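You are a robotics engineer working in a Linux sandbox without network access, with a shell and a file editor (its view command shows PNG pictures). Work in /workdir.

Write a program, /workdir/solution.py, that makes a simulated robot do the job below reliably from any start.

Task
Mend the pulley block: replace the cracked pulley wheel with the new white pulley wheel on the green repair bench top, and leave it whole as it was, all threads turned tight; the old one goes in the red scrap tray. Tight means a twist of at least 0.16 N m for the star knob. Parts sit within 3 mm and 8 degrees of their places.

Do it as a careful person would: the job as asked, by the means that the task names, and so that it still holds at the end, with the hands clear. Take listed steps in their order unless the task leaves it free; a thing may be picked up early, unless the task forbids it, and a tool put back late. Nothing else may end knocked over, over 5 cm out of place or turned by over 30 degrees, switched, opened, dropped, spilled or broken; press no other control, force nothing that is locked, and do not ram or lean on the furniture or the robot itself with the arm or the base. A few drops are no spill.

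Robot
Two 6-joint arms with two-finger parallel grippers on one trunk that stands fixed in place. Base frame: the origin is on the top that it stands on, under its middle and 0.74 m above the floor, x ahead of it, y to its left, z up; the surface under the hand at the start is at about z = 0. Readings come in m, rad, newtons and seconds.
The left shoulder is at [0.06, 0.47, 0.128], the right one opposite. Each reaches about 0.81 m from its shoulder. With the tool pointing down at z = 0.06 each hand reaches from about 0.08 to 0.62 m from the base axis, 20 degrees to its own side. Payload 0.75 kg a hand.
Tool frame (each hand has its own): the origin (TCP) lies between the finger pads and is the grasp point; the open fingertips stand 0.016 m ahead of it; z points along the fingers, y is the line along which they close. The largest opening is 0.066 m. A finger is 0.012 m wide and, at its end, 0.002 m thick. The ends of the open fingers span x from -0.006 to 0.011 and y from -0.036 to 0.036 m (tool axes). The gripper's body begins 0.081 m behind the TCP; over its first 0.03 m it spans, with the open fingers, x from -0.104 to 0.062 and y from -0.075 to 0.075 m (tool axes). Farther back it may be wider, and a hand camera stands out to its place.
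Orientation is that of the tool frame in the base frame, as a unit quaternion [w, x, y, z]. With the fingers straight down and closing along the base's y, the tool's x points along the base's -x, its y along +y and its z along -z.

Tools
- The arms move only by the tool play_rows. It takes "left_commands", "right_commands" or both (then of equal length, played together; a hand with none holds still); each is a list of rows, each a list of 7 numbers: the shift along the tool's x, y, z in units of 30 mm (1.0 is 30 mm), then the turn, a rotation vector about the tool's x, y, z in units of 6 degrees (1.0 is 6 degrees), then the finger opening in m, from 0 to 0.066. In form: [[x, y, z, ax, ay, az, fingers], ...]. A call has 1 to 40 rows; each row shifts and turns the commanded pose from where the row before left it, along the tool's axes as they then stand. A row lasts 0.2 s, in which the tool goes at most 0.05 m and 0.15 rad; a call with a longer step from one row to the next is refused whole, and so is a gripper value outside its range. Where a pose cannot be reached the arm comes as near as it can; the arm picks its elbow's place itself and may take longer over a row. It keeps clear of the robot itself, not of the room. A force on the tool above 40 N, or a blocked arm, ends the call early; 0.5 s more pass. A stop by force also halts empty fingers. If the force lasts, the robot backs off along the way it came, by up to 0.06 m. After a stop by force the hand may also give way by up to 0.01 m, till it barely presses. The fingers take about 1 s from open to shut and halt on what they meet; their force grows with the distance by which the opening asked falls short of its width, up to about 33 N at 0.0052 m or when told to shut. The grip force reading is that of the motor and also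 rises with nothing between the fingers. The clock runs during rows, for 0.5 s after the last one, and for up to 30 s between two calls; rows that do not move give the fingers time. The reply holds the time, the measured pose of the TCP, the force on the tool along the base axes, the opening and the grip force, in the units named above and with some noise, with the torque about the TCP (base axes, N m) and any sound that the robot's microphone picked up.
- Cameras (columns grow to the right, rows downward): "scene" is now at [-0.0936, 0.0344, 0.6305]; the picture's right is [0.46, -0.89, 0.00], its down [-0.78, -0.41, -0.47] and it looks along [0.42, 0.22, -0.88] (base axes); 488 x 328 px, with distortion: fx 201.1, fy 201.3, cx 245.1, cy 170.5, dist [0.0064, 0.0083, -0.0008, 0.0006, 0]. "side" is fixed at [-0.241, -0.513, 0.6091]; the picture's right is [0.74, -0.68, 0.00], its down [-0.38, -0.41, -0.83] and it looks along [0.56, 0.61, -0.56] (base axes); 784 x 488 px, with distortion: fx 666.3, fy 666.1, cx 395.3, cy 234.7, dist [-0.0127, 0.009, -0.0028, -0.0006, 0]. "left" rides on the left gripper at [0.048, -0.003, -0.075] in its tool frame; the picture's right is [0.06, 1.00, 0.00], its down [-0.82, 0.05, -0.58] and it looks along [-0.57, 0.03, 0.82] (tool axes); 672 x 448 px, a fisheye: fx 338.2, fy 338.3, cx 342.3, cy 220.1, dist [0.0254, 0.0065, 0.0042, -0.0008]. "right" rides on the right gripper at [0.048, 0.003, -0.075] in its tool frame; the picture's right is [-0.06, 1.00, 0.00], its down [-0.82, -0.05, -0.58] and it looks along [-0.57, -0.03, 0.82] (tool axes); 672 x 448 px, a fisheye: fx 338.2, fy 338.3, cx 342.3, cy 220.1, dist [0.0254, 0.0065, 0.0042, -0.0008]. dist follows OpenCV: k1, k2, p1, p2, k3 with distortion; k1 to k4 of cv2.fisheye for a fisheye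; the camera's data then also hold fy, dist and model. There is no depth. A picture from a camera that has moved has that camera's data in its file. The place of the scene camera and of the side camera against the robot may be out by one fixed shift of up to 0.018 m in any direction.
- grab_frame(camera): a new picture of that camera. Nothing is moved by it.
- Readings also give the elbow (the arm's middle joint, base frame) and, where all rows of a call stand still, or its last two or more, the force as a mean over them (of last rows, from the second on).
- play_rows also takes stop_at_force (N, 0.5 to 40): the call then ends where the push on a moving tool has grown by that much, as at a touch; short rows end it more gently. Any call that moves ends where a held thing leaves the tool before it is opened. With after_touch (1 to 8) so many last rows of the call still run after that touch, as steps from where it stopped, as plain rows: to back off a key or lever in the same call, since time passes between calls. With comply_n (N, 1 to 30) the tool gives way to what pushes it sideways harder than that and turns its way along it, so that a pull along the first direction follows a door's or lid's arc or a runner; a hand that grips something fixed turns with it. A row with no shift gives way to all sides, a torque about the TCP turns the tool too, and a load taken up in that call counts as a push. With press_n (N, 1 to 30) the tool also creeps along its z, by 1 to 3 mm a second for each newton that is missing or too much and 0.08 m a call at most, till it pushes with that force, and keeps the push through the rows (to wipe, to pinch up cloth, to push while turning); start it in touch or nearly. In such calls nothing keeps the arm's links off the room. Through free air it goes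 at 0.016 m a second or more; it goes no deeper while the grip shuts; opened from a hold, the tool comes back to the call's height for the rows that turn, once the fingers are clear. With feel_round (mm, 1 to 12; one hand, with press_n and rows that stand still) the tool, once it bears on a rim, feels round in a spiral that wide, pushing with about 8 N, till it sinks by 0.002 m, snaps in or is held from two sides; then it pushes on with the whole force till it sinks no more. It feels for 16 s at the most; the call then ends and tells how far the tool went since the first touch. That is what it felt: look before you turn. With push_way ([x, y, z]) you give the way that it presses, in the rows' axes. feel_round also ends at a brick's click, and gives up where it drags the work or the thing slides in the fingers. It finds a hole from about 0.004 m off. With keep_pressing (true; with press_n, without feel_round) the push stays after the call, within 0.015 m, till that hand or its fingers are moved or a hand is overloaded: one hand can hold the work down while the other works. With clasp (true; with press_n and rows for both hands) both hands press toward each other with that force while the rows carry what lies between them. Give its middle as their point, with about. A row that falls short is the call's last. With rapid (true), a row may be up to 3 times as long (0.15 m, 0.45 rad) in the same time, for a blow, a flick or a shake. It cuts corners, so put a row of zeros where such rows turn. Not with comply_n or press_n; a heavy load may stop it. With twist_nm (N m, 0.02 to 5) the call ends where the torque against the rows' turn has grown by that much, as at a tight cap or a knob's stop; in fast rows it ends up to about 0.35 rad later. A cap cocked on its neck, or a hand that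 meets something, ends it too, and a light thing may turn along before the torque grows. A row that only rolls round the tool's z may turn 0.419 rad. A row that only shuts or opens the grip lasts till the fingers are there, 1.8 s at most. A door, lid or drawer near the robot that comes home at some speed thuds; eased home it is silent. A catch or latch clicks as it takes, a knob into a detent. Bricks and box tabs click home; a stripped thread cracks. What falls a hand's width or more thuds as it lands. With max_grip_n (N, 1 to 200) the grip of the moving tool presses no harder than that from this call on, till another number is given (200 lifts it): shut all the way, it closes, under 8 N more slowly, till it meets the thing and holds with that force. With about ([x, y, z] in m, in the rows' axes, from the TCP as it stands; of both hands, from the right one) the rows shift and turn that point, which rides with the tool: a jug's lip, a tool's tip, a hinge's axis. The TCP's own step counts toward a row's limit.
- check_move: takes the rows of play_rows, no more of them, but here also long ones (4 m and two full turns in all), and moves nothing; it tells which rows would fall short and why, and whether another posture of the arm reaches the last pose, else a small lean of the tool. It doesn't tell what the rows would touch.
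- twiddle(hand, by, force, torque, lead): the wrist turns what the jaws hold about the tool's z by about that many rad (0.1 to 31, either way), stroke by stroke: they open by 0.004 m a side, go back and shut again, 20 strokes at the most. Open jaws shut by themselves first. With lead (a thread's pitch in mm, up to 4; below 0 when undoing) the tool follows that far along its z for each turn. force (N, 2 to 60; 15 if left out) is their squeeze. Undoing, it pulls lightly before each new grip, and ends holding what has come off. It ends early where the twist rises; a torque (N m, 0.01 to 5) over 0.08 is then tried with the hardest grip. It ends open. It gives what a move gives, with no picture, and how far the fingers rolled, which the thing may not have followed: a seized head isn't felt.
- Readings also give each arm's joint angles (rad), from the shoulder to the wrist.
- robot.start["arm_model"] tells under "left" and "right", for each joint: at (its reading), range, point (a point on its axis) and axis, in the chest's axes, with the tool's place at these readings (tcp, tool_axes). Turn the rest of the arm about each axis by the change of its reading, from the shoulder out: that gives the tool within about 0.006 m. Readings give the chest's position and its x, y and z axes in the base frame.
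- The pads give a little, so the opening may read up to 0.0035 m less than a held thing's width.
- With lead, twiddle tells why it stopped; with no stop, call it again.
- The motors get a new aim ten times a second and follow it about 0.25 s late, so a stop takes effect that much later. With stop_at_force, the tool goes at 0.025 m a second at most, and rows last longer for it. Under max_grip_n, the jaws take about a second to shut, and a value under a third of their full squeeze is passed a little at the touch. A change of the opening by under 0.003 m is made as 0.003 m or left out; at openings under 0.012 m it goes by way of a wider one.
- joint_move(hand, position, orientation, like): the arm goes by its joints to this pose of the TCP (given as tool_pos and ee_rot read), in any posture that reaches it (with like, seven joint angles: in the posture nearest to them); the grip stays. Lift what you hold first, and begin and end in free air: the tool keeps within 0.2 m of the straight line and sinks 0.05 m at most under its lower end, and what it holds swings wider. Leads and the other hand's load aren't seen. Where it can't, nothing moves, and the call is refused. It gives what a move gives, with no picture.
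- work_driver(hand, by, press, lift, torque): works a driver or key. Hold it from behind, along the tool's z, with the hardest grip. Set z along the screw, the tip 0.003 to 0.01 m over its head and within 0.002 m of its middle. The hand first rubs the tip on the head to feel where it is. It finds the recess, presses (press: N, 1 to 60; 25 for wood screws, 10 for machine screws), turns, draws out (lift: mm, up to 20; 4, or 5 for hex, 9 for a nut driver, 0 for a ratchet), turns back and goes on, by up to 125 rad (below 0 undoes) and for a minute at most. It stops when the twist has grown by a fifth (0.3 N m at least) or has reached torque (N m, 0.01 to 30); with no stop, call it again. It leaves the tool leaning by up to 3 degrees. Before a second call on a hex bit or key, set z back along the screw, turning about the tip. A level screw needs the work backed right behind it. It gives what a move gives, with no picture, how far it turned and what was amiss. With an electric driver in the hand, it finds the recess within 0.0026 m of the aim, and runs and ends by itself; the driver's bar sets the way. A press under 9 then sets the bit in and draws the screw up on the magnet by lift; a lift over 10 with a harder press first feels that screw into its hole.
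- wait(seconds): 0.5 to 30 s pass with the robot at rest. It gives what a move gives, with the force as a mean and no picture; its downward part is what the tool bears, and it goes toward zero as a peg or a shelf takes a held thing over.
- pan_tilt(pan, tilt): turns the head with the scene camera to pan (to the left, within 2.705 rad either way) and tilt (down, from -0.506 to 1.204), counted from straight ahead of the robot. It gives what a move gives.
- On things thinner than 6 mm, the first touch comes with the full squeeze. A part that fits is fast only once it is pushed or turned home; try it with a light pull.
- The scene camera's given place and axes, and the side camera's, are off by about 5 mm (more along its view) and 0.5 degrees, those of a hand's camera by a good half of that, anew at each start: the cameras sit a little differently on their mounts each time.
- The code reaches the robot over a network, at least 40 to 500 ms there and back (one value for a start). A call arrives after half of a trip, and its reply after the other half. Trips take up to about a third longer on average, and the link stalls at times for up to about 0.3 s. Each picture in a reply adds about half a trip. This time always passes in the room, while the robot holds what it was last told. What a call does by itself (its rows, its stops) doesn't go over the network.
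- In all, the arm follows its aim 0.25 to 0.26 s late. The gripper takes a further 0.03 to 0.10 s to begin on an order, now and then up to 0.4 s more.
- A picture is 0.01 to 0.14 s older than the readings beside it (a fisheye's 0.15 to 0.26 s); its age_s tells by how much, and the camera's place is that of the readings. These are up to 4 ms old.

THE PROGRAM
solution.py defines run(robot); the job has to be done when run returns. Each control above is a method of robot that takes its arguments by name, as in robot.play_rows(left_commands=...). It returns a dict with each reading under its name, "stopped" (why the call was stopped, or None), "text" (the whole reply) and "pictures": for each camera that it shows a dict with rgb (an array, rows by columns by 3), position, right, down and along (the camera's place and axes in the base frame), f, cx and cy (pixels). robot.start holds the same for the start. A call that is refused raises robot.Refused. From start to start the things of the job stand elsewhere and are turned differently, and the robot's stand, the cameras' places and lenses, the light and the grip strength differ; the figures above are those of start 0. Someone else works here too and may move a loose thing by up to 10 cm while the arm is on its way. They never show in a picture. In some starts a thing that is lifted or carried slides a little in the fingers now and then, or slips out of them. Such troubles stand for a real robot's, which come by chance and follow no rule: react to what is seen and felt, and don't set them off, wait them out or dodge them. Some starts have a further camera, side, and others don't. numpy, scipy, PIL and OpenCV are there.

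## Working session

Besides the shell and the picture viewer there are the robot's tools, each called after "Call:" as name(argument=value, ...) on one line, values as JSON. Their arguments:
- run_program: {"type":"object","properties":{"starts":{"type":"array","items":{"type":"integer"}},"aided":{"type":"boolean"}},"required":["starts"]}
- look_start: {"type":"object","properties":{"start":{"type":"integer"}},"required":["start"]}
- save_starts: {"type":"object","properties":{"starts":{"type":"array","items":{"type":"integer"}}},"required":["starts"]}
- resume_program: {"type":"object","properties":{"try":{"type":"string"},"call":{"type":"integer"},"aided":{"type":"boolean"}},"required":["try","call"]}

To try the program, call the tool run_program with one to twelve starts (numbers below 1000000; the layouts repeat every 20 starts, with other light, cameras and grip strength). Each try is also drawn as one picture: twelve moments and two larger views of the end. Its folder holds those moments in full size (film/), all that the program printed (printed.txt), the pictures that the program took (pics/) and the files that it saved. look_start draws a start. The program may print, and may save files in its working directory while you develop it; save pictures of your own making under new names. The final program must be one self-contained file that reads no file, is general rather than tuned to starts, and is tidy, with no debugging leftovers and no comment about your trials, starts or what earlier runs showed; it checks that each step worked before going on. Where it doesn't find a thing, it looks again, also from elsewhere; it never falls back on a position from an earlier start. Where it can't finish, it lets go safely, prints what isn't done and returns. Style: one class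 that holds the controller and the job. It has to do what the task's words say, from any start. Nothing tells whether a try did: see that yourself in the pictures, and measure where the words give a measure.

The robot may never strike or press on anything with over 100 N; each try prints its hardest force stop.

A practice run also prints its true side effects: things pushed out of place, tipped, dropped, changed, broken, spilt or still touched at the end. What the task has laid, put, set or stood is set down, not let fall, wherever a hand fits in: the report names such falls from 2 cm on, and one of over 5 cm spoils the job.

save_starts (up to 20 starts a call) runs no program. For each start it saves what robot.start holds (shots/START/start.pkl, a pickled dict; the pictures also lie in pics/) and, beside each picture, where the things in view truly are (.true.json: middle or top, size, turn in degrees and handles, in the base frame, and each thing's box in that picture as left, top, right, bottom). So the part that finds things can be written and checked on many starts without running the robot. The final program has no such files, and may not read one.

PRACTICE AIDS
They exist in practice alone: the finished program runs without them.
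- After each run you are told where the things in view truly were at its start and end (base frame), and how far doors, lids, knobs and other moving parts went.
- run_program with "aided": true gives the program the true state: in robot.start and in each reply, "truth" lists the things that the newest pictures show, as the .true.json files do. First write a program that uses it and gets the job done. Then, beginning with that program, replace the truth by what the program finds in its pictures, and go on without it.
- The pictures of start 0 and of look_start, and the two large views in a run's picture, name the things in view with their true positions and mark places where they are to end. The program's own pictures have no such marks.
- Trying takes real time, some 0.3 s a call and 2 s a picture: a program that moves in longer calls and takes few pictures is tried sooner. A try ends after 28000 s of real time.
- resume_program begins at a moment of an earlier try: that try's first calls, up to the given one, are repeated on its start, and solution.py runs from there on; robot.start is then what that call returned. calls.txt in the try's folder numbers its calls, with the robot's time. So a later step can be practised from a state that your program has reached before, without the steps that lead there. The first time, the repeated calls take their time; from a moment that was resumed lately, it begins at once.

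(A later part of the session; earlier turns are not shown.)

```bash
cd /workdir && sed -n 420,800p job.py
```

```text
                          for way in (along[..., ::-1] * [1, -1], along))
    strength = np.tanh(((across - 1.5 * lengthwise) / 0.6).clip(0))
    return np.where(inside(pixels, view.hidden), strength, 0.2).mean(1)


def match_rims(view, own, reach):
    """Finds, for each visible edge point of these solids, the strongest colour step near it."""
    points, tangents = rims(own, view.solids, view.camera[:3, 3])
    pixels, normal = normals(view.pic, view.camera, points, tangents)
    keep = inside(pixels, view.hidden)
    if keep.sum() < 10:
        return None
    points, pixels, normal = points[keep], pixels[keep], normal[keep]
    offsets = np.arange(-reach - 4, reach + 4.01, 0.5)
    colours = profiles(view.pic, pixels, normal, offsets)
    slope = 2 * norm(gaussian_filter1d(np.sqrt(colours), 1.5, axis=1, order=1), axis=2)
    score = (slope * np.exp(-0.5 * (offsets / reach) ** 2))[:, 8:-8]
    offset, good = refine_edge(colours, offsets, score.argmax(1) + 8)
    good &= score.max(1) > 0.3
    return SimpleNamespace(points=points[good], normal=normal[good], tried=len(points),
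                           pixels=(pixels + offset[:, None] * normal)[good])


def coloured(view, material, radius, centre):
    """Which of the visible points on a level circle have this material's colour."""
    points = rims(rings(material, (radius, 0), at=centre), view.solids, view.camera[:3, 3])[0]
    pixels = project(view.pic, apply(inv(view.camera), points))
    column, row = pixels[inside(pixels, view.hidden)].astype(int).T
    return taken_for(view.pic['tint'][row, column], [material])


def poses_about(T, spans, steps):
    """T, and a lattice of poses shifted and turned along its own axes."""
    lattice = np.stack(np.meshgrid(*(np.arange(-round(span / step), round(span / step) + 1) * step
                                     for span, step in zip(spans, steps))), -1).reshape(-1, 6)
    moves = np.tile(np.eye(4), (len(lattice) + 1, 1, 1))
    moves[1:, :3, 3], moves[1:, :3, :3] = lattice[:, :3], Rotation.from_rotvec(lattice[:, 3:]).as_matrix()
    return T @ moves


def fit_rims(view, solids, T, spread):
    """The pose near T at which the solids' edges lie on the picture's, and the share of them that do."""
    x, prior = np.zeros(6), np.diag(np.maximum(spread, 1e-6) ** -2.0)
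    for reach in (2.5, 2, 1.5):
        now = T @ pose(x[:3], x[3:])
        edges = match_rims(view, placed(now, solids), reach)
        if edges is None or len(edges.points) < 12:
            return T, 0.0
        points = apply(inv(now), edges.points)
        x, _, r = robust_step(lambda v: misfit(view.pic, view.camera, apply(T @ pose(v[:3], v[3:]), points), edges),
                              x, prior, 0.3 * reach)
    return T @ pose(x[:3], x[3:]), (abs(r) < 0.9).sum() / max(30, edges.tried)


def best_pose(view, solids, T, spans, steps, spread):
    """Tries a lattice of poses about T, and fits the best of them to the picture."""
    poses = poses_about(T, spans, steps)
    chunks = np.array_split(poses, 1 + len(poses) // 2000)
    scores = np.concatenate([edge_scores(view, solids, T, chunk) for chunk in chunks])
    return fit_rims(view, solids, poses[scores.argmax()], np.array(spread))


def from_above(pic, camera, image, points):
    """The image's values at these points of the world; 0 outside the picture."""
    seen = apply(inv(camera), points)
    pixels = np.where(seen[..., 2:] > 0.3 * norm(seen, axis=-1, keepdims=True), project(pic, seen), -9)
    return cv2.remap(image.astype(np.float32), pixels.astype(np.float32), None, cv2.INTER_LINEAR)


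def square_grid(centre, half, cell):
    n = int(half / cell)
    x, y = np.mgrid[-n:n + 1, -n:n + 1] * cell
    return np.stack([x, y, 0 * x], -1) + centre


def covers(s, points, margin=0.0):
    """Which of these points, in its part's frame, lie over the solid."""
    x, y = points[..., 0], points[..., 1]
    if s.kind == 'box':
        return (abs(x) < s.a + margin) & (abs(y) < s.b + margin)
    lobes = s.b * np.cos(6 * np.arctan2(y, x)) if s.kind == 'star' else 0
    return (np.hypot(x, y) < s.a + lobes + margin) & (np.hypot(x, y) >= s.hole - margin)


def sightings(pic, camera, hidden, face, centre, half, floor=0.0, count=3):
    """Scores (2 at best) and poses of the likeliest places for a level face of this shape and colour."""
    cell = 0.0025 if face.a > 0.05 else 0.0012
    own, bench = looks_like(pic, MATERIALS[face.material]), looks_like(pic, 'bench')
    grid = square_grid((*centre[:2], floor + face.z1), half + face.a + 0.02, cell)
    within = from_above(pic, camera, (2.0 * own - 1) * ~hidden, grid)
    around = from_above(pic, camera, (0.3 + 0.7 * bench - 1.3 * own) * ~hidden, grid)
    band = 0.004 + 0.25 * face.a
    patch = square_grid((0, 0, 0), np.hypot(face.a, face.b) + band, cell)
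    yaws = np.radians(np.arange(0, 180 if face.a > face.b else 90, 5)) if face.kind == 'box' else [0.0]
    scores = []
    for yaw in yaws:
        turned = patch @ pose(turn=(0, 0, yaw))[:3, :3]
        body, rim = covers(face, turned), covers(face, turned, band) & ~covers(face, turned, 0.001)
        scores.append(sum(cv2.filter2D(image, -1, (kernel / kernel.sum()).astype(np.float32), borderType=0)
                          for image, kernel in ((within, body), (around, rim))))
    best, turn, found = np.max(scores, 0), np.argmax(scores, 0), []
    for _ in range(count):
        peak = np.unravel_index(best.argmax(), best.shape)
        found.append((float(best[peak]), pose((*grid[peak][:2], floor), (0, 0, yaws[turn[peak]]))))
        best[norm(grid - grid[peak], axis=-1) < face.a] = -2
    return found


def middle(kind):
    """A part's middle in its own frame."""
    return np.array([0, 0, (BODIES[kind][-1].z0 + BODIES[kind][-1].z1) / 2])


def lowest(solids):
    return min(s.T[2, 3] + min(s.z0 * s.T[2, 2], s.z1 * s.T[2, 2])
               - (abs(s.T[2, :2]) @ (s.a, s.b) if s.kind == 'box' else s.a * norm(s.T[2, :2])) for s in solids)


def stood_up(T, kind):
    """The upright pose that has the same middle from above, and the same lowest point, as this one."""
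    return pose((*apply(T, middle(kind))[:2], lowest(placed(T, BODIES[kind]))), (0, 0, np.arctan2(T[1, 0], T[0, 0])))


def on_map(chart, points):
    """What a map of the bench says under these points."""
    cell = (np.rint(points[..., :2] / MAP_CELL).astype(int) + len(chart) // 2).clip(0, len(chart) - 1)
    return chart[cell[..., 0], cell[..., 1]]


def support(solids, place):
    """The height of the uppermost face at a place."""
    return 0.2 - cast(solids, np.array([*place[:2], 0.2]), np.array([[0, 0, -1.0]]))[0][0]


def likely_places(views, kind, centre, half, bare):
    """The places near the centre where all views leave room for a blob of a part's colour and size, best first."""
    size, layers = FACES[kind].a, []
    cell, heights = 0.001 + size / 15, np.arange(0.004, 0.1, 0.006)
    grid = square_grid((*centre[:2], 0), half + size, cell)
    ceiling = np.where(covers(CRADLE[0], grid, size), 0.1, 0.035) * on_map(bare, grid)
    for z in heights:
        clues = np.array([from_above(view.pic, view.camera, view.clues, grid + (0, 0, z)) for view in views])
        hull = clues.clip(0).mean(0) * (clues.min(0) > -0.5)
        near, wide = (cv2.GaussianBlur(hull, (0, 0), k * size / cell, borderType=0) for k in (0.7, 1.5))
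        layers.append((near - wide) * (1 - z) * (z < ceiling))
    best, height, places = np.max(layers, 0), heights[np.argmax(layers, 0)], []
    while len(places) < 3 and best.max() > 0.04:
        peak = np.unravel_index(best.argmax(), best.shape)
        places.append(grid[peak] + (0, 0, height[peak]))
        best[norm(grid - grid[peak], axis=-1) < size + 0.02] = 0
    return places


def climb(score, x, steps, levels=3):
    """The best parameters that ever smaller steps along their axes lead to."""
    best = score(x)
    for scale in 0.5 ** np.arange(levels):
        for _ in range(10):
            start = best
            for move in np.vstack([np.diag(steps)[steps > 0], -np.diag(steps)[steps > 0]]) * scale:
                tried = score(x + move)
                if tried > best:
                    x, best = x + move, tried
            if best == start:
                break
    return x


def mirrored_down(s, eye, ways, distance):
    """Which of the rays that meet a shiny cylinder at these distances go on down to the bench."""
    radial = apply(inv(s.T), eye + ways * distance[:, None]) * [1, 1, 0] / s.a
    normal = np.where(norm(radial, axis=1)[:, None] < 0.999, [0, 0, 1], radial) @ s.T[:3, :3].T
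    return ways[:, 2] < 2 * (ways * normal).sum(1) * normal[:, 2]


def lying_pose(views, kind, place):
    """The pose, upright or not, in which a part's silhouettes fit the views best there, and how well they do."""
    windows = []
    for view in views:
        eye, clues = view.camera[:3, 3], view.clues[1::3, 1::3].ravel()
        near = (norm(np.cross(view.rays, place - eye), axis=1) < 0.012 + 1.5 * FACES[kind].a) & (clues != 0)
        windows.append((eye, view.rays[near], view.depth[near], clues[near] > 0))

    def posed(x):
        turned = pose(place + x[:3], (0, 0, x[3])) @ pose(turn=(0, x[4], 0)) @ pose(turn=(x[5], 0, 0))
        return turned @ pose(-middle(kind))

    def overlap(x):
        body, both, either = placed(posed(x), BODIES[kind]), 0, min(60, 1.6e5 * FACES[kind].a ** 2)
        for eye, ways, depth, own in windows:
            distance, who = cast(body, eye, ways)
            shown = (who >= 0) & (distance < depth + 0.003)
            if kind == 'washer':
                shown &= own | ~mirrored_down(body[0], eye, ways, distance)
            both, either = both + (shown & own).sum(), either + (shown | own).sum()
        return both / either

    def merit(x):
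        hover = lowest(placed(posed(x), BODIES[kind])) - support(views[0].solids, place + x[:3])
        return overlap(x) - 10 * np.clip(abs(hover + 0.001) - 0.003, 0, 0.01)

    steps, fits = np.array([0.003, 0.003, 0.004, *[min(0.2, 0.005 / FACES[kind].a)] * 2, 0.2]), []
    for tilt in np.radians(RESTS[kind]):
        yaws = np.arange(0, 2 * np.pi, 0.27) if FACES[kind].kind == 'box' or tilt % np.pi else [0]
        x = max((climb(overlap, np.array([0, 0, 0, yaw, 0, tilt]), steps * [1, 1, 0, 0, 0, 0], 1) for yaw in yaws),
                key=overlap)
        x = climb(overlap, x, steps * [1, 1, 1, 1, 0, 0])
        propped = climb(overlap, x, steps)
        fits += [(merit(x), x), (overlap(propped) - 0.12, propped)]
    x = max(fits, key=lambda fit: fit[0])[1]
    if kind != 'knob' and posed(x)[2, 2] < 0:
        x[5] += np.pi
    return raised(posed(x), max(-lowest(placed(posed(x), BODIES[kind])), 0)), overlap(x)


def tops(solids):
    """Points on the upper faces of solids."""
    points = []
    for s in (s for s in solids if s.z1 > s.z0):
        halves = (s.a, s.b) if s.kind == 'box' else (s.a + s.b,) * 2
        x, y = np.meshgrid(*(np.linspace(-half, half, 3 + int(half / 0.003)) for half in halves))
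        top = np.stack([x, y, 0 * x + s.z1], -1).reshape(-1, 3)
        points.append(apply(s.T, top[covers(s, top, 0.001)]))
    return np.vstack(points)


def outside(along, across):
    """Distance from a rectangle, given how far a point lies beyond its sides; below zero within it."""
    return np.hypot(along.clip(0), across.clip(0)) + np.maximum(along, across).clip(None, 0)


def hand_clearance(T, opening, points):
    """Least sideways distance of the hand from those points that reach higher than its fingertips."""
    x, y, z = apply(inv(T), points).T
    up = TIP + 0.006 - z
    fingers = opening / 2 + np.interp(up, [0.005, 0.03, 0.055], [0.002, 0.015, 0.042])
    boxes = ((0, -0.001 - 0.36 * up.clip(0, 0.1), 0.01 + 0.18 * up.clip(0, 0.1), fingers),
             (0.076, 0.02, 0.075, 0.025), (0.094, -0.104, 0.062, 0.075))
    return min(outside(np.maximum(back - x, x - front), abs(y) - side)[up > foot].min(initial=1)
               for foot, back, front, side in boxes)


def part_clearance(T, kind, points):
    """Least sideways distance of a part from those points that reach higher than its foot."""
    x, y, z = apply(inv(T), points).T
    face = FACES[kind]
    if face.kind == 'box':
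        return outside(abs(x) - face.a, abs(y) - face.b)[z > -0.006].min(initial=1)
    return np.hypot(x, y)[z > -0.006].min(initial=1) - face.a - face.b


def slack(part):
    """How far a held part can slide down before it leaves the fingers."""
    return max(FACES[part.kind].z1 + TIP - part.in_hand[2, 3], 0.004)


def tipped(part, spot, yaw):
    """The pose of a hand that leans to put the part it holds down at a spot, as nearly upright as it can."""
    G = downward(spot, yaw)
    axis = (G @ part.in_hand)[:3, 2]
    hinge = np.cross(axis, (0, 0, 1)) + 1e-9
    G = pose(turn=hinge / norm(hinge) * min(np.arccos(axis[2].clip(-1, 1)), LEAN)) @ G
    body = placed(G @ part.in_hand, BODIES[part.kind])
    G = pose(spot - apply(body[0].T, middle(part.kind)) * [1, 1, 0]) @ G
    return raised(G, -min(lowest(body), lowest(placed(G, FINGERTIPS)) - 0.002))


def finger_edges(width):
    """Points on the fingers' outline near the tips, and its directions, in the tool's frame."""
    points, tangents = [], []
    for s in (-1, 1):
        near, far = np.array([0.00948, s * width / 2, TIP]), np.array([-0.00086, s * width / 2, TIP])
        for start, way, sign, steps in ((near, (0.1728, 0.5245 * s, -1), s, np.linspace(0.003, 0.025, 12)),
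                                        (near, far - near, -s, np.linspace(0.2, 0.8, 8)),
                                        (far, (-0.361, 0.0998 * s, -1), -s, np.linspace(0.003, 0.03, 12))):
            points.append(start + steps[:, None] * way)
            tangents.append(np.tile(sign * np.array(way) / norm(way), (len(steps), 1)))
    return np.vstack(points), np.vstack(tangents)


class PulleyMender:
    # Calibration of an arm: joint offsets, camera mount, and the base's shift and turn against the block.
    SPREAD = np.array([0.03] * 6 + [0.003, 0.003, 0.005] + [0.004] * 3 + [0.03, 0.03, 0.004, 0.003, 0.003, 0.08])

    def __init__(self, robot):
        self.robot = robot
        self.arms = {name: self.make_arm(name) for name in ('left', 'right')}
        self.parts = {}
        self.clutter = np.zeros((0, 3))
        self.brownness = {-1: 0.0, 1: 0.0}
        self.plate_seen_by = None
        self.note(robot.start)
        for arm in self.arms.values():
            self.guess_command(arm)

    # ---- arms ----

    def make_arm(self, name):
        start = self.robot.start
        model, chest = start['arm_model'][name], np.array(start['chest position'])
        home = pose(model['tcp'] + chest)
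        home[:3, :3] = Rotation.from_matrix(np.array(model['tool_axes']).T).as_matrix()
        axes = np.array(model['axis'])[JOINTS]
        tool = self.read_pose(start, name)
        return SimpleNamespace(
            name=name, side=1 if name == 'left' else -1, roll_sign=np.sign(axes[5] @ home[:3, 2]),
            at=np.array(model['at'])[JOINTS], home=home,
            limits=np.array(model['range'])[JOINTS], axes=axes / norm(axes, axis=1)[:, None],
            pivots=np.array(model['point'])[JOINTS] + chest, opening=OPEN, held=None, hold=0.0,
            mount=inv(tool) @ camera_pose(start['pictures'][name]), base=np.eye(4), calibration=np.zeros(18),
            views=[], finger_views=[], lags=[[] for _ in JOINTS])

    @staticmethod
    def read_pose(reply, name):
        T = pose(reply[name + '_tool_pos'])
        T[:3, :3] = Rotation.from_quat(np.roll(reply[name + '_ee_rot'], -1)).as_matrix()
        return T

    def note(self, reply):
        """Takes in a reply's readings; the finely read tool position sharpens the coarsely read joints."""
        self.reply = reply
        for arm in self.arms.values():
            q = np.array(reply[arm.name + '_joint angles'])[JOINTS]
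            T, J = self.forward(arm, q)
            weighted = J.T * np.array([1e8] * 3 + [2e6] * 3)
            arm.q = q + solve(weighted @ J + 1e7 * np.eye(6), weighted @ gap(self.read_pose(reply, arm.name), T))
            arm.width = reply[arm.name + '_width']
        return reply

    @staticmethod
    def forward(arm, q):
        """Tool pose and Jacobian in the base frame, as the motors read them."""
        T, axes, pivots = np.eye(4), [], []
        for axis, pivot, angle in zip(arm.axes, arm.pivots, q - arm.at):
            axes.append(T[:3, :3] @ axis)
            pivots.append(apply(T, pivot))
            turn = pose(turn=axis * angle)
            turn[:3, 3] = pivot - turn[:3, :3] @ pivot
            T = T @ turn
        T = T @ arm.home
        return T, np.vstack([np.cross(axes, T[:3, 3] - pivots).T, np.transpose(axes)])

    def inverse(self, arm, T, q):
        """Joint readings for a tool pose in the base frame, or None if it is out of reach."""
        for _ in range(30):
            now, J = self.forward(arm, q)
            error = gap(T, now)
            if norm(error) < 1e-6:
                return q
            step = solve(J.T @ J + 1e-7 * np.eye(6), J.T @ error)
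            q = np.clip(q + step * min(1, 0.4 / abs(step).max()), *arm.limits.T)
        return None

    @staticmethod
    def base(arm, calibration=None):
        c = arm.calibration if calibration is None else calibration
        return pose(c[12:15], c[15:18]) @ arm.base

    def tool(self, arm, q=None, calibration=None):
        """True pose of the tool in the world."""
        c = arm.calibration if calibration is None else calibration
        return self.base(arm, c) @ self.forward(arm, (arm.q if q is None else q) + c[:6])[0]

    @staticmethod
    def mount(arm, calibration=None):
        c = arm.calibration if calibration is None else calibration
        return arm.mount @ pose(c[6:9], c[9:12])

    def joints_for(self, arm, T, near):
        offsets = arm.calibration[:6]
        q = self.inverse(arm, inv(self.base(arm)) @ T, near + offsets)
        return None if q is None else q - offsets

    def play(self, arm, commands, still=2, **options):
        """Takes the commanded pose through these base-frame poses, one row each; tells whether it got there."""
        commands = [arm.command, *commands]
        commands += commands[-1:] * still
        for first in range(0, len(commands) - 1, 40):
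            path = commands[first:first + 41]
            steps = [twist(inv(A) @ B) for A, B in zip(path, path[1:])]
            rows = [[*(step[:3] / 0.03), *(np.degrees(step[3:]) / 6), arm.opening] for step in steps]
```

```bash
cd /workdir && sed -n 800,1180p job.py
```

```text
            rows = [[*(step[:3] / 0.03), *(np.degrees(step[3:]) / 6), arm.opening] for step in steps]
            reply = self.note(self.robot.play_rows(**{arm.name + '_commands': rows}, **options))
            stopped, arm.command = reply['stopped'], path[-1]
            if stopped or 'out of reach' in reply['text']:
                self.guess_command(arm)
            if arm.held and (arm.width < arm.hold - 0.005 or 'left the tool' in reply['text']):
                raise RuntimeError(f'the {self.lose(arm).label} slipped out of the fingers')
            if stopped and 'twist_nm' in options:
                return False
            if stopped:
                raise RuntimeError(f'the {arm.name} arm was {stopped}')
        return True

    def force(self, arm):
        """How hard the tool is pushed up."""
        return self.reply[arm.name + '_force'][2]

    @staticmethod
    def leads(arm, T):
        """How far each joint's command has to lead it, falling and rising, as earlier moves near this pose show."""
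        leads = LEADS.copy()
        for j, lags in enumerate(arm.lags):
            x = np.array([(*T[:2, 3], -1, 0), (*T[:2, 3], 1, 0), *lags[-80:]])
            alike = 1 + np.exp(-(norm(x[:, None, :2] - x[:, :2], axis=2) / 0.25) ** 2)
            alike *= 1 + 0.5 * np.outer(x[:, 2], x[:, 2])
            leads[:, j] += alike[:2, 2:] @ solve(alike[2:, 2:] + 0.5 * np.eye(len(x) - 2), x[2:, 3])
        return leads

    def guess_command(self, arm):
        """The commanded pose is not told at the start or where a move fell short; the next moves correct this guess."""
        arm.command, arm.doubt = self.forward(arm, arm.q + self.leads(arm, self.tool(arm)).mean(0))[0], 3

    def reach(self, arm, T, near):
        q = self.joints_for(arm, T, near)
        if q is None:
            raise RuntimeError(f'a place is out of reach of the {arm.name} arm')
        return q

    def poised(self, arm, T):
        """The command that holds the tool at a pose, with each joint in the middle of its friction."""
        return self.forward(arm, self.reach(arm, T, arm.q) + self.leads(arm, T).mean(0))[0]

    def move(self, arm, *goals, step=0.025, learn=True, still=2, **options):
        """Moves the true tool pose along straight lines, each joint's command leading it by its friction."""
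        start, leads, commands = self.tool(arm), self.leads(arm, goals[-1]), []
        q, anchor, aim, run = arm.q, arm.q, arm.q + leads.mean(0), np.zeros(6)
        for goal in goals:
            change = gap(goal, start)
            count = int(np.ceil(max(norm(change[:3]) / step, norm(change[3:]) / 0.11, 1e-6)))
            for share in np.arange(1, count + 1) / count:
                T = pose(turn=share * change[3:]) @ start
                T[:3, 3] = start[:3, 3] + share * change[:3]
                q = self.reach(arm, T, q)
                moving = abs(q - anchor) > np.array([0.4, 1.0, 1.0, 1.5, 1.0, 1.5]) * 1e-3
                run = np.where(moving, run * (run * (q - anchor) > 0) + q - anchor, run)
                anchor = np.where(moving, q, anchor)
                aim = np.where(moving, q + np.where(run > 0, leads[1], leads[0]), aim)
                commands.append(self.forward(arm, aim)[0])
            start = goal
        self.play(arm, commands, still, **options)
        lag = aim - arm.q
        if abs(lag - lag.clip(*leads)).max() > 0.04:
            arm.doubt = 3
        if learn and self.force(arm) < 7 and arm.doubt:
            due = np.where(abs(run) > 0.015, np.where(run > 0, leads[1], leads[0]), lag.clip(*leads))
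            arm.command, arm.doubt = self.forward(arm, aim + (due - lag) * arm.doubt / 3)[0], arm.doubt - 1
        elif learn and self.force(arm) < 7:
            for j in np.flatnonzero(abs(run) > 0.0025):
                arm.lags[j].append((*start[:2, 3], np.sign(run[j]), lag[j] - LEADS[int(run[j] > 0), j]))
        return gap(start, self.tool(arm))

    def settle(self, arm, goal, sideways, height):
        """Repeats a move until the tool stands at the goal, to within about these distances."""
        for slack in np.linspace(1, 1.7, 9):
            error = gap(goal, self.tool(arm)) / slack
            if norm(error[:2]) < sideways and abs(error[2]) < height and norm(error[3:]) < 0.006 + 6 * sideways:
                break
            self.move(arm, goal, still=1)

    def grip(self, arm, opening):
        """Opens the fingers, or shuts them on a part, which takes longer; gives the opening that they reach."""
        arm.opening = opening
        self.play(arm, [self.poised(arm, self.tool(arm))], still=1 if opening else 7, max_grip_n=20)
        return arm.width

    # ---- seeing ----

    def snap(self, arm):
        return balanced(self.robot.grab_frame(camera=arm.name)['pictures'][arm.name])

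    def look(self, arm, part):
        """A new picture from a hand, with its camera's pose, what the fingers hide, and the solids around a part."""
        pic, camera = self.snap(arm), self.camera(arm)
        hidden = self.finger_mask(arm, pic)
        if arm.held and arm.held is not part:
            load = placed(self.where(arm.held), SHAPES[arm.held.kind])
            hidden |= shadow(pic, camera, [grown(s, 0.002) for s in load])
        return viewed(pic, camera, hidden, self.solids([part]))

    def camera(self, arm):
        return self.tool(arm) @ self.mount(arm)

    def finger_mask(self, arm, pic):
        """The pixels that the fingers cover."""
        mask = np.zeros(pic['rgb'].shape[:2], np.uint8)
        for s in (-1, 1):
            rim = [(0.0181, 0.09, -0.034), (0.0138, 0.0131, -0.009), (0.0095, 0, TIP), (-0.0009, 0, TIP),
                   (-0.0189, 0.005, -0.034), (-0.04, 0.008, -0.08), (-0.04, 0.09, -0.08)]
            rim = np.array(rim) * [1, s, 1] + [0, s * arm.width / 2, 0]
            rim = np.vstack([np.linspace(a, b, 8) for a, b in zip(rim, np.roll(rim, -1, 0))])
            cv2.fillPoly(mask, [project(pic, apply(inv(self.mount(arm)), rim)).astype(np.int32)], 1)
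        return widened(mask, 9)

    def see_fingers(self, arm, pic):
        """Measures how the camera sits on the hand from the outline of the empty fingers."""
        points, tangents = finger_edges(arm.width)
        x, prior = arm.calibration[6:12], np.diag(self.SPREAD[6:12] ** -2)
        for reach in (25, 15, 10, 6, 4):
            pixels, normal = normals(pic, arm.mount @ pose(x[:3], x[3:]), points, tangents)
            offsets = np.arange(-reach - 4, reach + 4.01, 0.5)
            colours = profiles(pic, pixels, normal, offsets)
            rise = gaussian_filter1d(np.log(colours.mean(2) + 10), 2, axis=1, order=1) * np.exp(-(offsets / reach) ** 2)
            offset, good = refine_edge(colours, offsets, rise[:, 8:-8].argmax(1) + 8)
            edges = SimpleNamespace(pixels=(pixels + offset[:, None] * normal)[good], normal=normal[good])
            x, information, r = robust_step(
                lambda v: misfit(pic, arm.mount @ pose(v[:3], v[3:]), points[good], edges), x, prior, reach / 6)
        if (abs(r) < 0.6).sum() > 0.7 * len(points):
            arm.finger_views.append((x, information))
            self.calibrate(arm)

    def solids(self, without=()):
        """The model of everything known, in the world."""
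        return CRADLE + [s for part in self.parts.values() if not part.lost and not any(part is p for p in without)
                         for s in placed(self.where(part), SHAPES[part.kind])]

    def where(self, part):
        for arm in self.arms.values():
            if arm.held is part:
                return self.tool(arm) @ part.in_hand
        return part.T

    @staticmethod
    def coarse_turn(pic, camera, solids, hidden, span):
        """Turns the camera so that the model's colours fall best on the picture's."""
        rows, columns = hidden.shape
        grid = np.mgrid[2:columns:7, 2:rows:7]
        D = rays(pic, grid.reshape(2, -1).T)
        who = cast(solids, camera[:3, 3], D @ camera[:3, :3].T)[1]
        near = widened((who >= 0).reshape(grid.shape[1:]), 5).ravel()
        material, D = np.array([s.material for s in solids] + [0])[who][near], D[near]
        tints = cv2.GaussianBlur(tint(pic['rgb']), (0, 0), 1.5)
        alike = np.exp(-0.5 * (((tints[:, :, None] - TINTS) / [0.25, 0.18, 0.25]) ** 2).sum(-1))
        alike[hidden] = 0.35
        alike = np.pad(alike, ((1, 1), (1, 1), (0, 0)), constant_values=0.35)
        best = np.zeros(3)
        for step, n in ((0.04, span), (0.0133, 2)):
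            turns = best + np.mgrid[-n:n + 1, -n:n + 1, -min(n, 4):min(n, 4) + 1].reshape(3, -1).T * step
            pixels = project(pic, np.einsum('nj,gjk->gnk', D, Rotation.from_rotvec(turns).as_matrix()))
            column, row = np.moveaxis((np.rint(pixels).astype(int) + 1).clip(0, [columns + 1, rows + 1]), -1, 0)
            best = turns[alike[row, column, material].mean(1).argmax()]
        return camera @ pose(turn=best)

    def see_block(self, arm, pic):
        """Locates the hand's camera against the block and adds that view to the arm's calibration."""
        camera, hidden = self.camera(arm), self.finger_mask(arm, pic)
        solids = self.solids(without=[part for part in self.parts.values() if not part.seated])
        wanted = [i for i, s in enumerate(solids) if MATERIALS[s.material] in ('lime', 'cradle')]
        rough = len(arm.views) < 3
        if rough:
            camera = self.coarse_turn(pic, camera, solids, hidden, 4 if arm.views else 7)
        prior = np.diag(np.repeat([0.02, 0.1] if rough else [0.003, 0.015], 3) ** -2)
        x = np.zeros(6)
        for reach in (12, 8, 5, 3, 3) if rough else (6, 3, 3):
            edges = match_edges(pic, camera @ pose(x[:3], x[3:]), solids, wanted, reach, hidden)
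            if edges is None or len(edges.points) < 40:
                return False
            x, information, r = robust_step(
                lambda v: misfit(pic, camera @ pose(v[:3], v[3:]), edges.points, edges), x, prior, 0.2 * reach)
        if (abs(r) < 1).sum() < 0.6 * edges.tried:
            return False
        covariance = inv(information + 1e-2 * prior) + np.diag(np.repeat([0.0003, 0.002], 3) ** 2)
        arm.views.append((arm.q, camera @ pose(x[:3], x[3:]), np.linalg.cholesky(inv(covariance)).T))
        self.calibrate(arm)
        return True

    def calibrate(self, arm):
        def residuals(c):
            mount = self.mount(arm, c)
            return np.concatenate([root @ twist(inv(seen) @ self.tool(arm, q, c) @ mount)
                                   for q, seen, root in arm.views] + [c / self.SPREAD])

        for _ in range(2):
            r, J = jacobian(residuals, arm.calibration)
            information, slope = J.T @ J, J.T @ r
            for x, finger_information in arm.finger_views[-3:]:
                information[6:12, 6:12] += finger_information
                slope[6:12] += finger_information @ (arm.calibration[6:12] - x)
            arm.calibration = arm.calibration - solve(information, slope)

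    def see_wheels(self, arm, pic):
        """Notes how brown the block's two wheels are; the cracked one is not white."""
        view = viewed(pic, self.camera(arm), self.finger_mask(arm, pic), self.solids())
        for end in (-1, 1):
            self.brownness[end] += coloured(view, 'brown', 0.025, (0, end * AXLE_Y, 0.045)).sum()

    def see_plate(self, arm):
        """Measures where the axle under the hand stands, as the block has some play in its cradle."""
        plate = self.parts['plate']
        view, axle = self.look(arm, plate), pose((0, np.sign(self.tool(arm)[1, 3]) * AXLE_Y, 0))
        solids = placed(inv(axle), SHAPES['plate'])
        poses = poses_about(axle, [0.002, 0.002, 0, 0, 0, 0], [0.0004] * 6)
        scores = edge_scores(view, [s for s in solids if norm(s.T[:2, 3]) < 0.01], axle, poses)
        T, share = fit_rims(view, solids, poses[scores.argmax()], np.array([0.001, 0.001, 0, 0, 0, 0.005]))
        plate.T = T @ inv(axle) if share > 0.46 else pose()
        self.plate_seen_by = arm
        return view

    def see_held(self, arm):
        """Measures how the held part sits between the fingers."""
        part = arm.held
        view, solids, T = self.look(arm, part), SHAPES[part.kind], raised(self.where(part), -slack(part) / 2)
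        spans = [0.012, 0, 0.005 + slack(part) / 2, 0, 0, 0]
        spread = [0.003, 0.0004, 0.002, 0, 0.005, 0.03 * (part.kind in YAW_SEARCH)]
        found, share = best_pose(view, solids, T, spans, [0.0005] * 6, spread)
        if share < 0.8:
            spans[4], spread[4] = 0.42, 0.05
            tilted, more = best_pose(view, solids, T, spans, [0.0007] * 3 + [0.06] * 3, spread)
            tilt = abs(twist(inv(T) @ tilted)[4])
            if more > share + 0.1 + 0.3 * tilt and (part.kind != 'knob' or tilt > 0.08):
                found, share = tilted, more
        if share > 0.45:
            part.in_hand = inv(self.tool(arm)) @ found
        return view

    def fit_part(self, view, part, T, reach=0.004):
        """The upright pose near T that fits a part best, and the share of its edges that show there."""
        (span, step), view.solids = YAW_SEARCH.get(part.kind, (0, 1)), self.solids([part])
        return best_pose(view, SHAPES[part.kind], T, [reach, reach, 0, 0, 0, span], [0.0008] * 5 + [step],
                         [0.002, 0.002, 0.0005, 0, 0, span])

    def locate(self, arm, part, half=0.05):
        """Looks for a part where it is thought to be, then on the bench round about; tells whether it was found."""
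        view = self.look(arm, part)
        T, share = self.fit_part(view, part, part.T)
        if not part.seated and share < 0.75:
            others, tray = tops(view.solids), self.parts['tray']
            for score, guess in sightings(view.pic, view.camera, view.hidden, FACES[part.kind], part.T[:2, 3], half):
                if part is not tray and covers(FACES['tray'], apply(inv(tray.T), guess[:3, 3])):
                    guess = raised(guess, TRAY_FLOOR)
                if score > 0.35 and part_clearance(guess, part.kind, others[others[:, 2] > 0.006]) > -0.004:
                    T, share = max((T, share), self.fit_part(view, part, guess, 0.003 + 0.05 * FACES[part.kind].a),
                                   key=lambda fit: fit[1])
        as_left = part.seated or part.kind != 'knob' and norm((T - part.T)[:3, 3]) < 0.005
        if share < (0.4 if as_left else 0.58):
            return False
        part.T, part.lost = T, False
        self.clutter = self.clutter[~covers(FACES[part.kind], apply(inv(T), self.clutter), 0.025)]
        return True

    def is_seated(self, view, part):
        """Whether a part shows in its seat. A spacer's edges are too like those of the wheel under it to tell."""
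        T, share = self.fit_part(view, part, self.resting(part), 0.002)
        if part.kind == 'spacer':
            share = sum(coloured(view, 'brass', radius, raised(T, z)[:3, 3]).sum()
                        for radius, z in ((0.008, 0.008), (0.01, 0.004))) / 15
        part.T, part.seated, part.lost = (T, True, False) if share > 0.4 else (part.T, False, True)
        return part.seated

    def is_bare(self, view, part, T):
        """Whether the bench is bare where the held part is to go; what stands there is noted as clutter."""
        grid = square_grid((0, 0, 0), 0.105, 0.003).reshape(-1, 3)
        points, eye = apply(T, grid[covers(FACES[part.kind], grid, 0.014)]), view.camera[:3, 3]
        ways = (points - eye) / norm(points - eye, axis=1)[:, None]
        pixels = project(view.pic, apply(inv(view.camera), points))
        behind = cast([grown(s, 0.003) for s in self.solids()], eye, ways)[1] >= 0
        seen = inside(pixels, view.hidden) & ~behind
        column, row = pixels[seen].astype(int).T
        strange = points[seen][~looks_like(view.pic, 'bench')[row, column]]
        if len(strange) < 10:
            return True
        self.clutter = np.vstack([self.clutter, strange + [0, 0, 0.03]])
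        return False

    # ---- the bench ----

    def add_part(self, name, kind, T, seated=True):
        """A part has a pose, a seat in the block and, if it is a knob, some turn of its thread engaged."""
        self.parts[name] = SimpleNamespace(kind=kind, label=name if isinstance(name, str) else kind, T=T, seat=T,
                                           seated=seated, lost=False, in_hand=None, spot=None, thread=THREAD)

    def survey(self):
        """Finds the block, the tray, the new wheel and the free bench with the scene camera."""
        self.parts = {}
        self.add_part('plate', 'plate', pose())
        self.add_part('cover', 'cover', pose((0, 0, 0.054), (0, 0, np.pi / 2)))
        for end in (-1, 1):
            for kind, z in (('wheel', 0.028), ('spacer', 0.046), ('washer', 0.062), ('knob', 0.071)):
                self.add_part((kind, end), kind, pose((0, end * AXLE_Y, z), (0, 0, np.pi / 2)))
        self.call_on(None)
        for pan, tilt in ((0, 1.0), (0.4, 0.8), (-0.4, 0.8)):
            view = self.overview(pan, tilt, pose())
            (score, cover), (tray_score, tray), (wheel_score, wheel) = (
                sightings(view.pic, view.camera, view.hidden, FACES[kind], (0.25, 0), 0.42, floor)[0]
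                for kind, floor in (('cover', 0.054), ('tray', 0), ('wheel', 0)))
            block, share = best_pose(view, self.solids(), pose((*cover[:2, 3], 0), (0, 0, heading(cover) - np.pi / 2)),
                                     [0.016, 0.012, 0, 0, 0, 0.2], [0.002] * 5 + [0.02], [0.003, 0.003, 0, 0, 0, 0.03])
            if min(score + 0.15, tray_score, wheel_score) > 0.85 and share > 0.3:
                break
        else:
            raise RuntimeError('the block, the tray and the new wheel were not all seen')
        self.world = inv(block)
        for arm in self.arms.values():
            arm.base = self.world
        self.add_part('tray', 'tray', self.world @ tray, False)
        self.add_part('new wheel', 'wheel', self.world @ wheel, False)
        self.map_bench(view.pic, self.world @ view.camera)

    def overview(self, pan, tilt, base):
        """A picture from the head, with its camera's pose for this pose of the base."""
        self.note(self.robot.pan_tilt(pan=pan, tilt=tilt))
        pic = balanced(self.robot.grab_frame(camera='scene')['pictures']['scene'])
        return viewed(pic, base @ camera_pose(pic), np.zeros(pic['rgb'].shape[:2], bool), [])

    def map_bench(self, pic, camera):
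        """Notes where the bench is bare, and takes all else that is not a part for a steep heap."""
        grid = square_grid((0, 0, 0), MAP_HALF, MAP_CELL)
        green = from_above(pic, camera, 2.0 * looks_like(pic, 'bench') - 1, grid)
        ways = (grid - camera[:3, 3]).reshape(-1, 3)
        known = cast(self.solids(), camera[:3, 3], ways / norm(ways, axis=1)[:, None])[1].reshape(green.shape) >= 0
        strange = opened((green < 0) & (distance_transform_edt(~known) > 4), 2)
        depth = distance_transform_edt(strange) * MAP_CELL
        heaps = (grid + (0.015 + 2.7 * depth)[..., None] * [0, 0, 1])[strange & (depth < 0.1)]
        self.clutter = np.vstack([heaps, tops(self.columns())])
        self.bare = (green != 0) & ~strange
        self.spots = grid[::2, ::2][distance_transform_edt(self.bare)[::2, ::2] * MAP_CELL > 0.035]

    def columns(self):
        """The head's post and the arms' feet, with the margin that the robot keeps from them."""
        feet = [(0, 0)] + [arm.pivots[0][:2] for arm in self.arms.values()]
        return placed(self.base(self.arms['left']), [solid('cyl', 0.045, 0, 0, 0.2, 'black', (*at, 0)) for at in feet])

    def obstacles(self, without=()):
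        held = [arm.held for arm in self.arms.values()]
        return np.vstack([self.clutter, tops(self.solids(without=[*without, *held]))])

    def stretch(self, arm, T):
        """Distance from the shoulder to the wrist with the tool at this pose."""
        return norm(apply(T, np.array([0, 0, -0.2])) - apply(self.base(arm), arm.pivots[1]))

    def drawn_in(self, arm, T, stretch):
        """This pose, or the nearest one on its level that stretches the arm no farther than that."""
        way = (apply(self.base(arm), arm.pivots[0]) - T[:3, 3]) * [1, 1, 0]
        while self.stretch(arm, T) > stretch:
            T = pose(0.002 * way / norm(way)) @ T
        return T

    def bearing(self, arm, T):
        """The direction in which a pose lies from an arm's foot, in the base frame."""
        x, y, _ = apply(inv(self.base(arm)), T[:3, 3]) - arm.pivots[0]
        return np.arctan2(y, x)

    def facing(self, arm, T, roll=0.0):
        """Joint readings whose first and last bring a tool that points down in line with T, near this roll."""
        q = arm.at.copy()
        q[0] += arm.axes[0, 2] * (self.bearing(arm, T) - self.bearing(arm, self.base(arm) @ arm.home))
        spin = heading(self.base(arm) @ self.forward(arm, q)[0]) - heading(T)
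        q[5] = roll + wrapped(q[5] + arm.roll_sign * spin - roll)
        return q

    def posture(self, arm, T):
        """Joint readings that reach a pose comfortably, with the hand's body clear of the arm's foot, or None."""
        seed = self.facing(arm, T)
        q = self.joints_for(arm, T, seed) if 0.17 < self.stretch(arm, T) < 0.588 and abs(seed[5]) < 2.6 else None
        if q is None or abs(q[5]) > 2.2:
            return None
        body = apply(self.forward(arm, q)[0], np.array([0, 0, -0.07]))
        berth = np.interp(body[2], [0.15, 0.19], [0.17, 0.085]) + min(0.039 * abs(seed[5]), 0.027)
        return q if norm((body - arm.pivots[0])[:2]) > berth else None

    def can_reach(self, arm, *poses):
        return all(self.posture(arm, T) is not None for T in poses)
```

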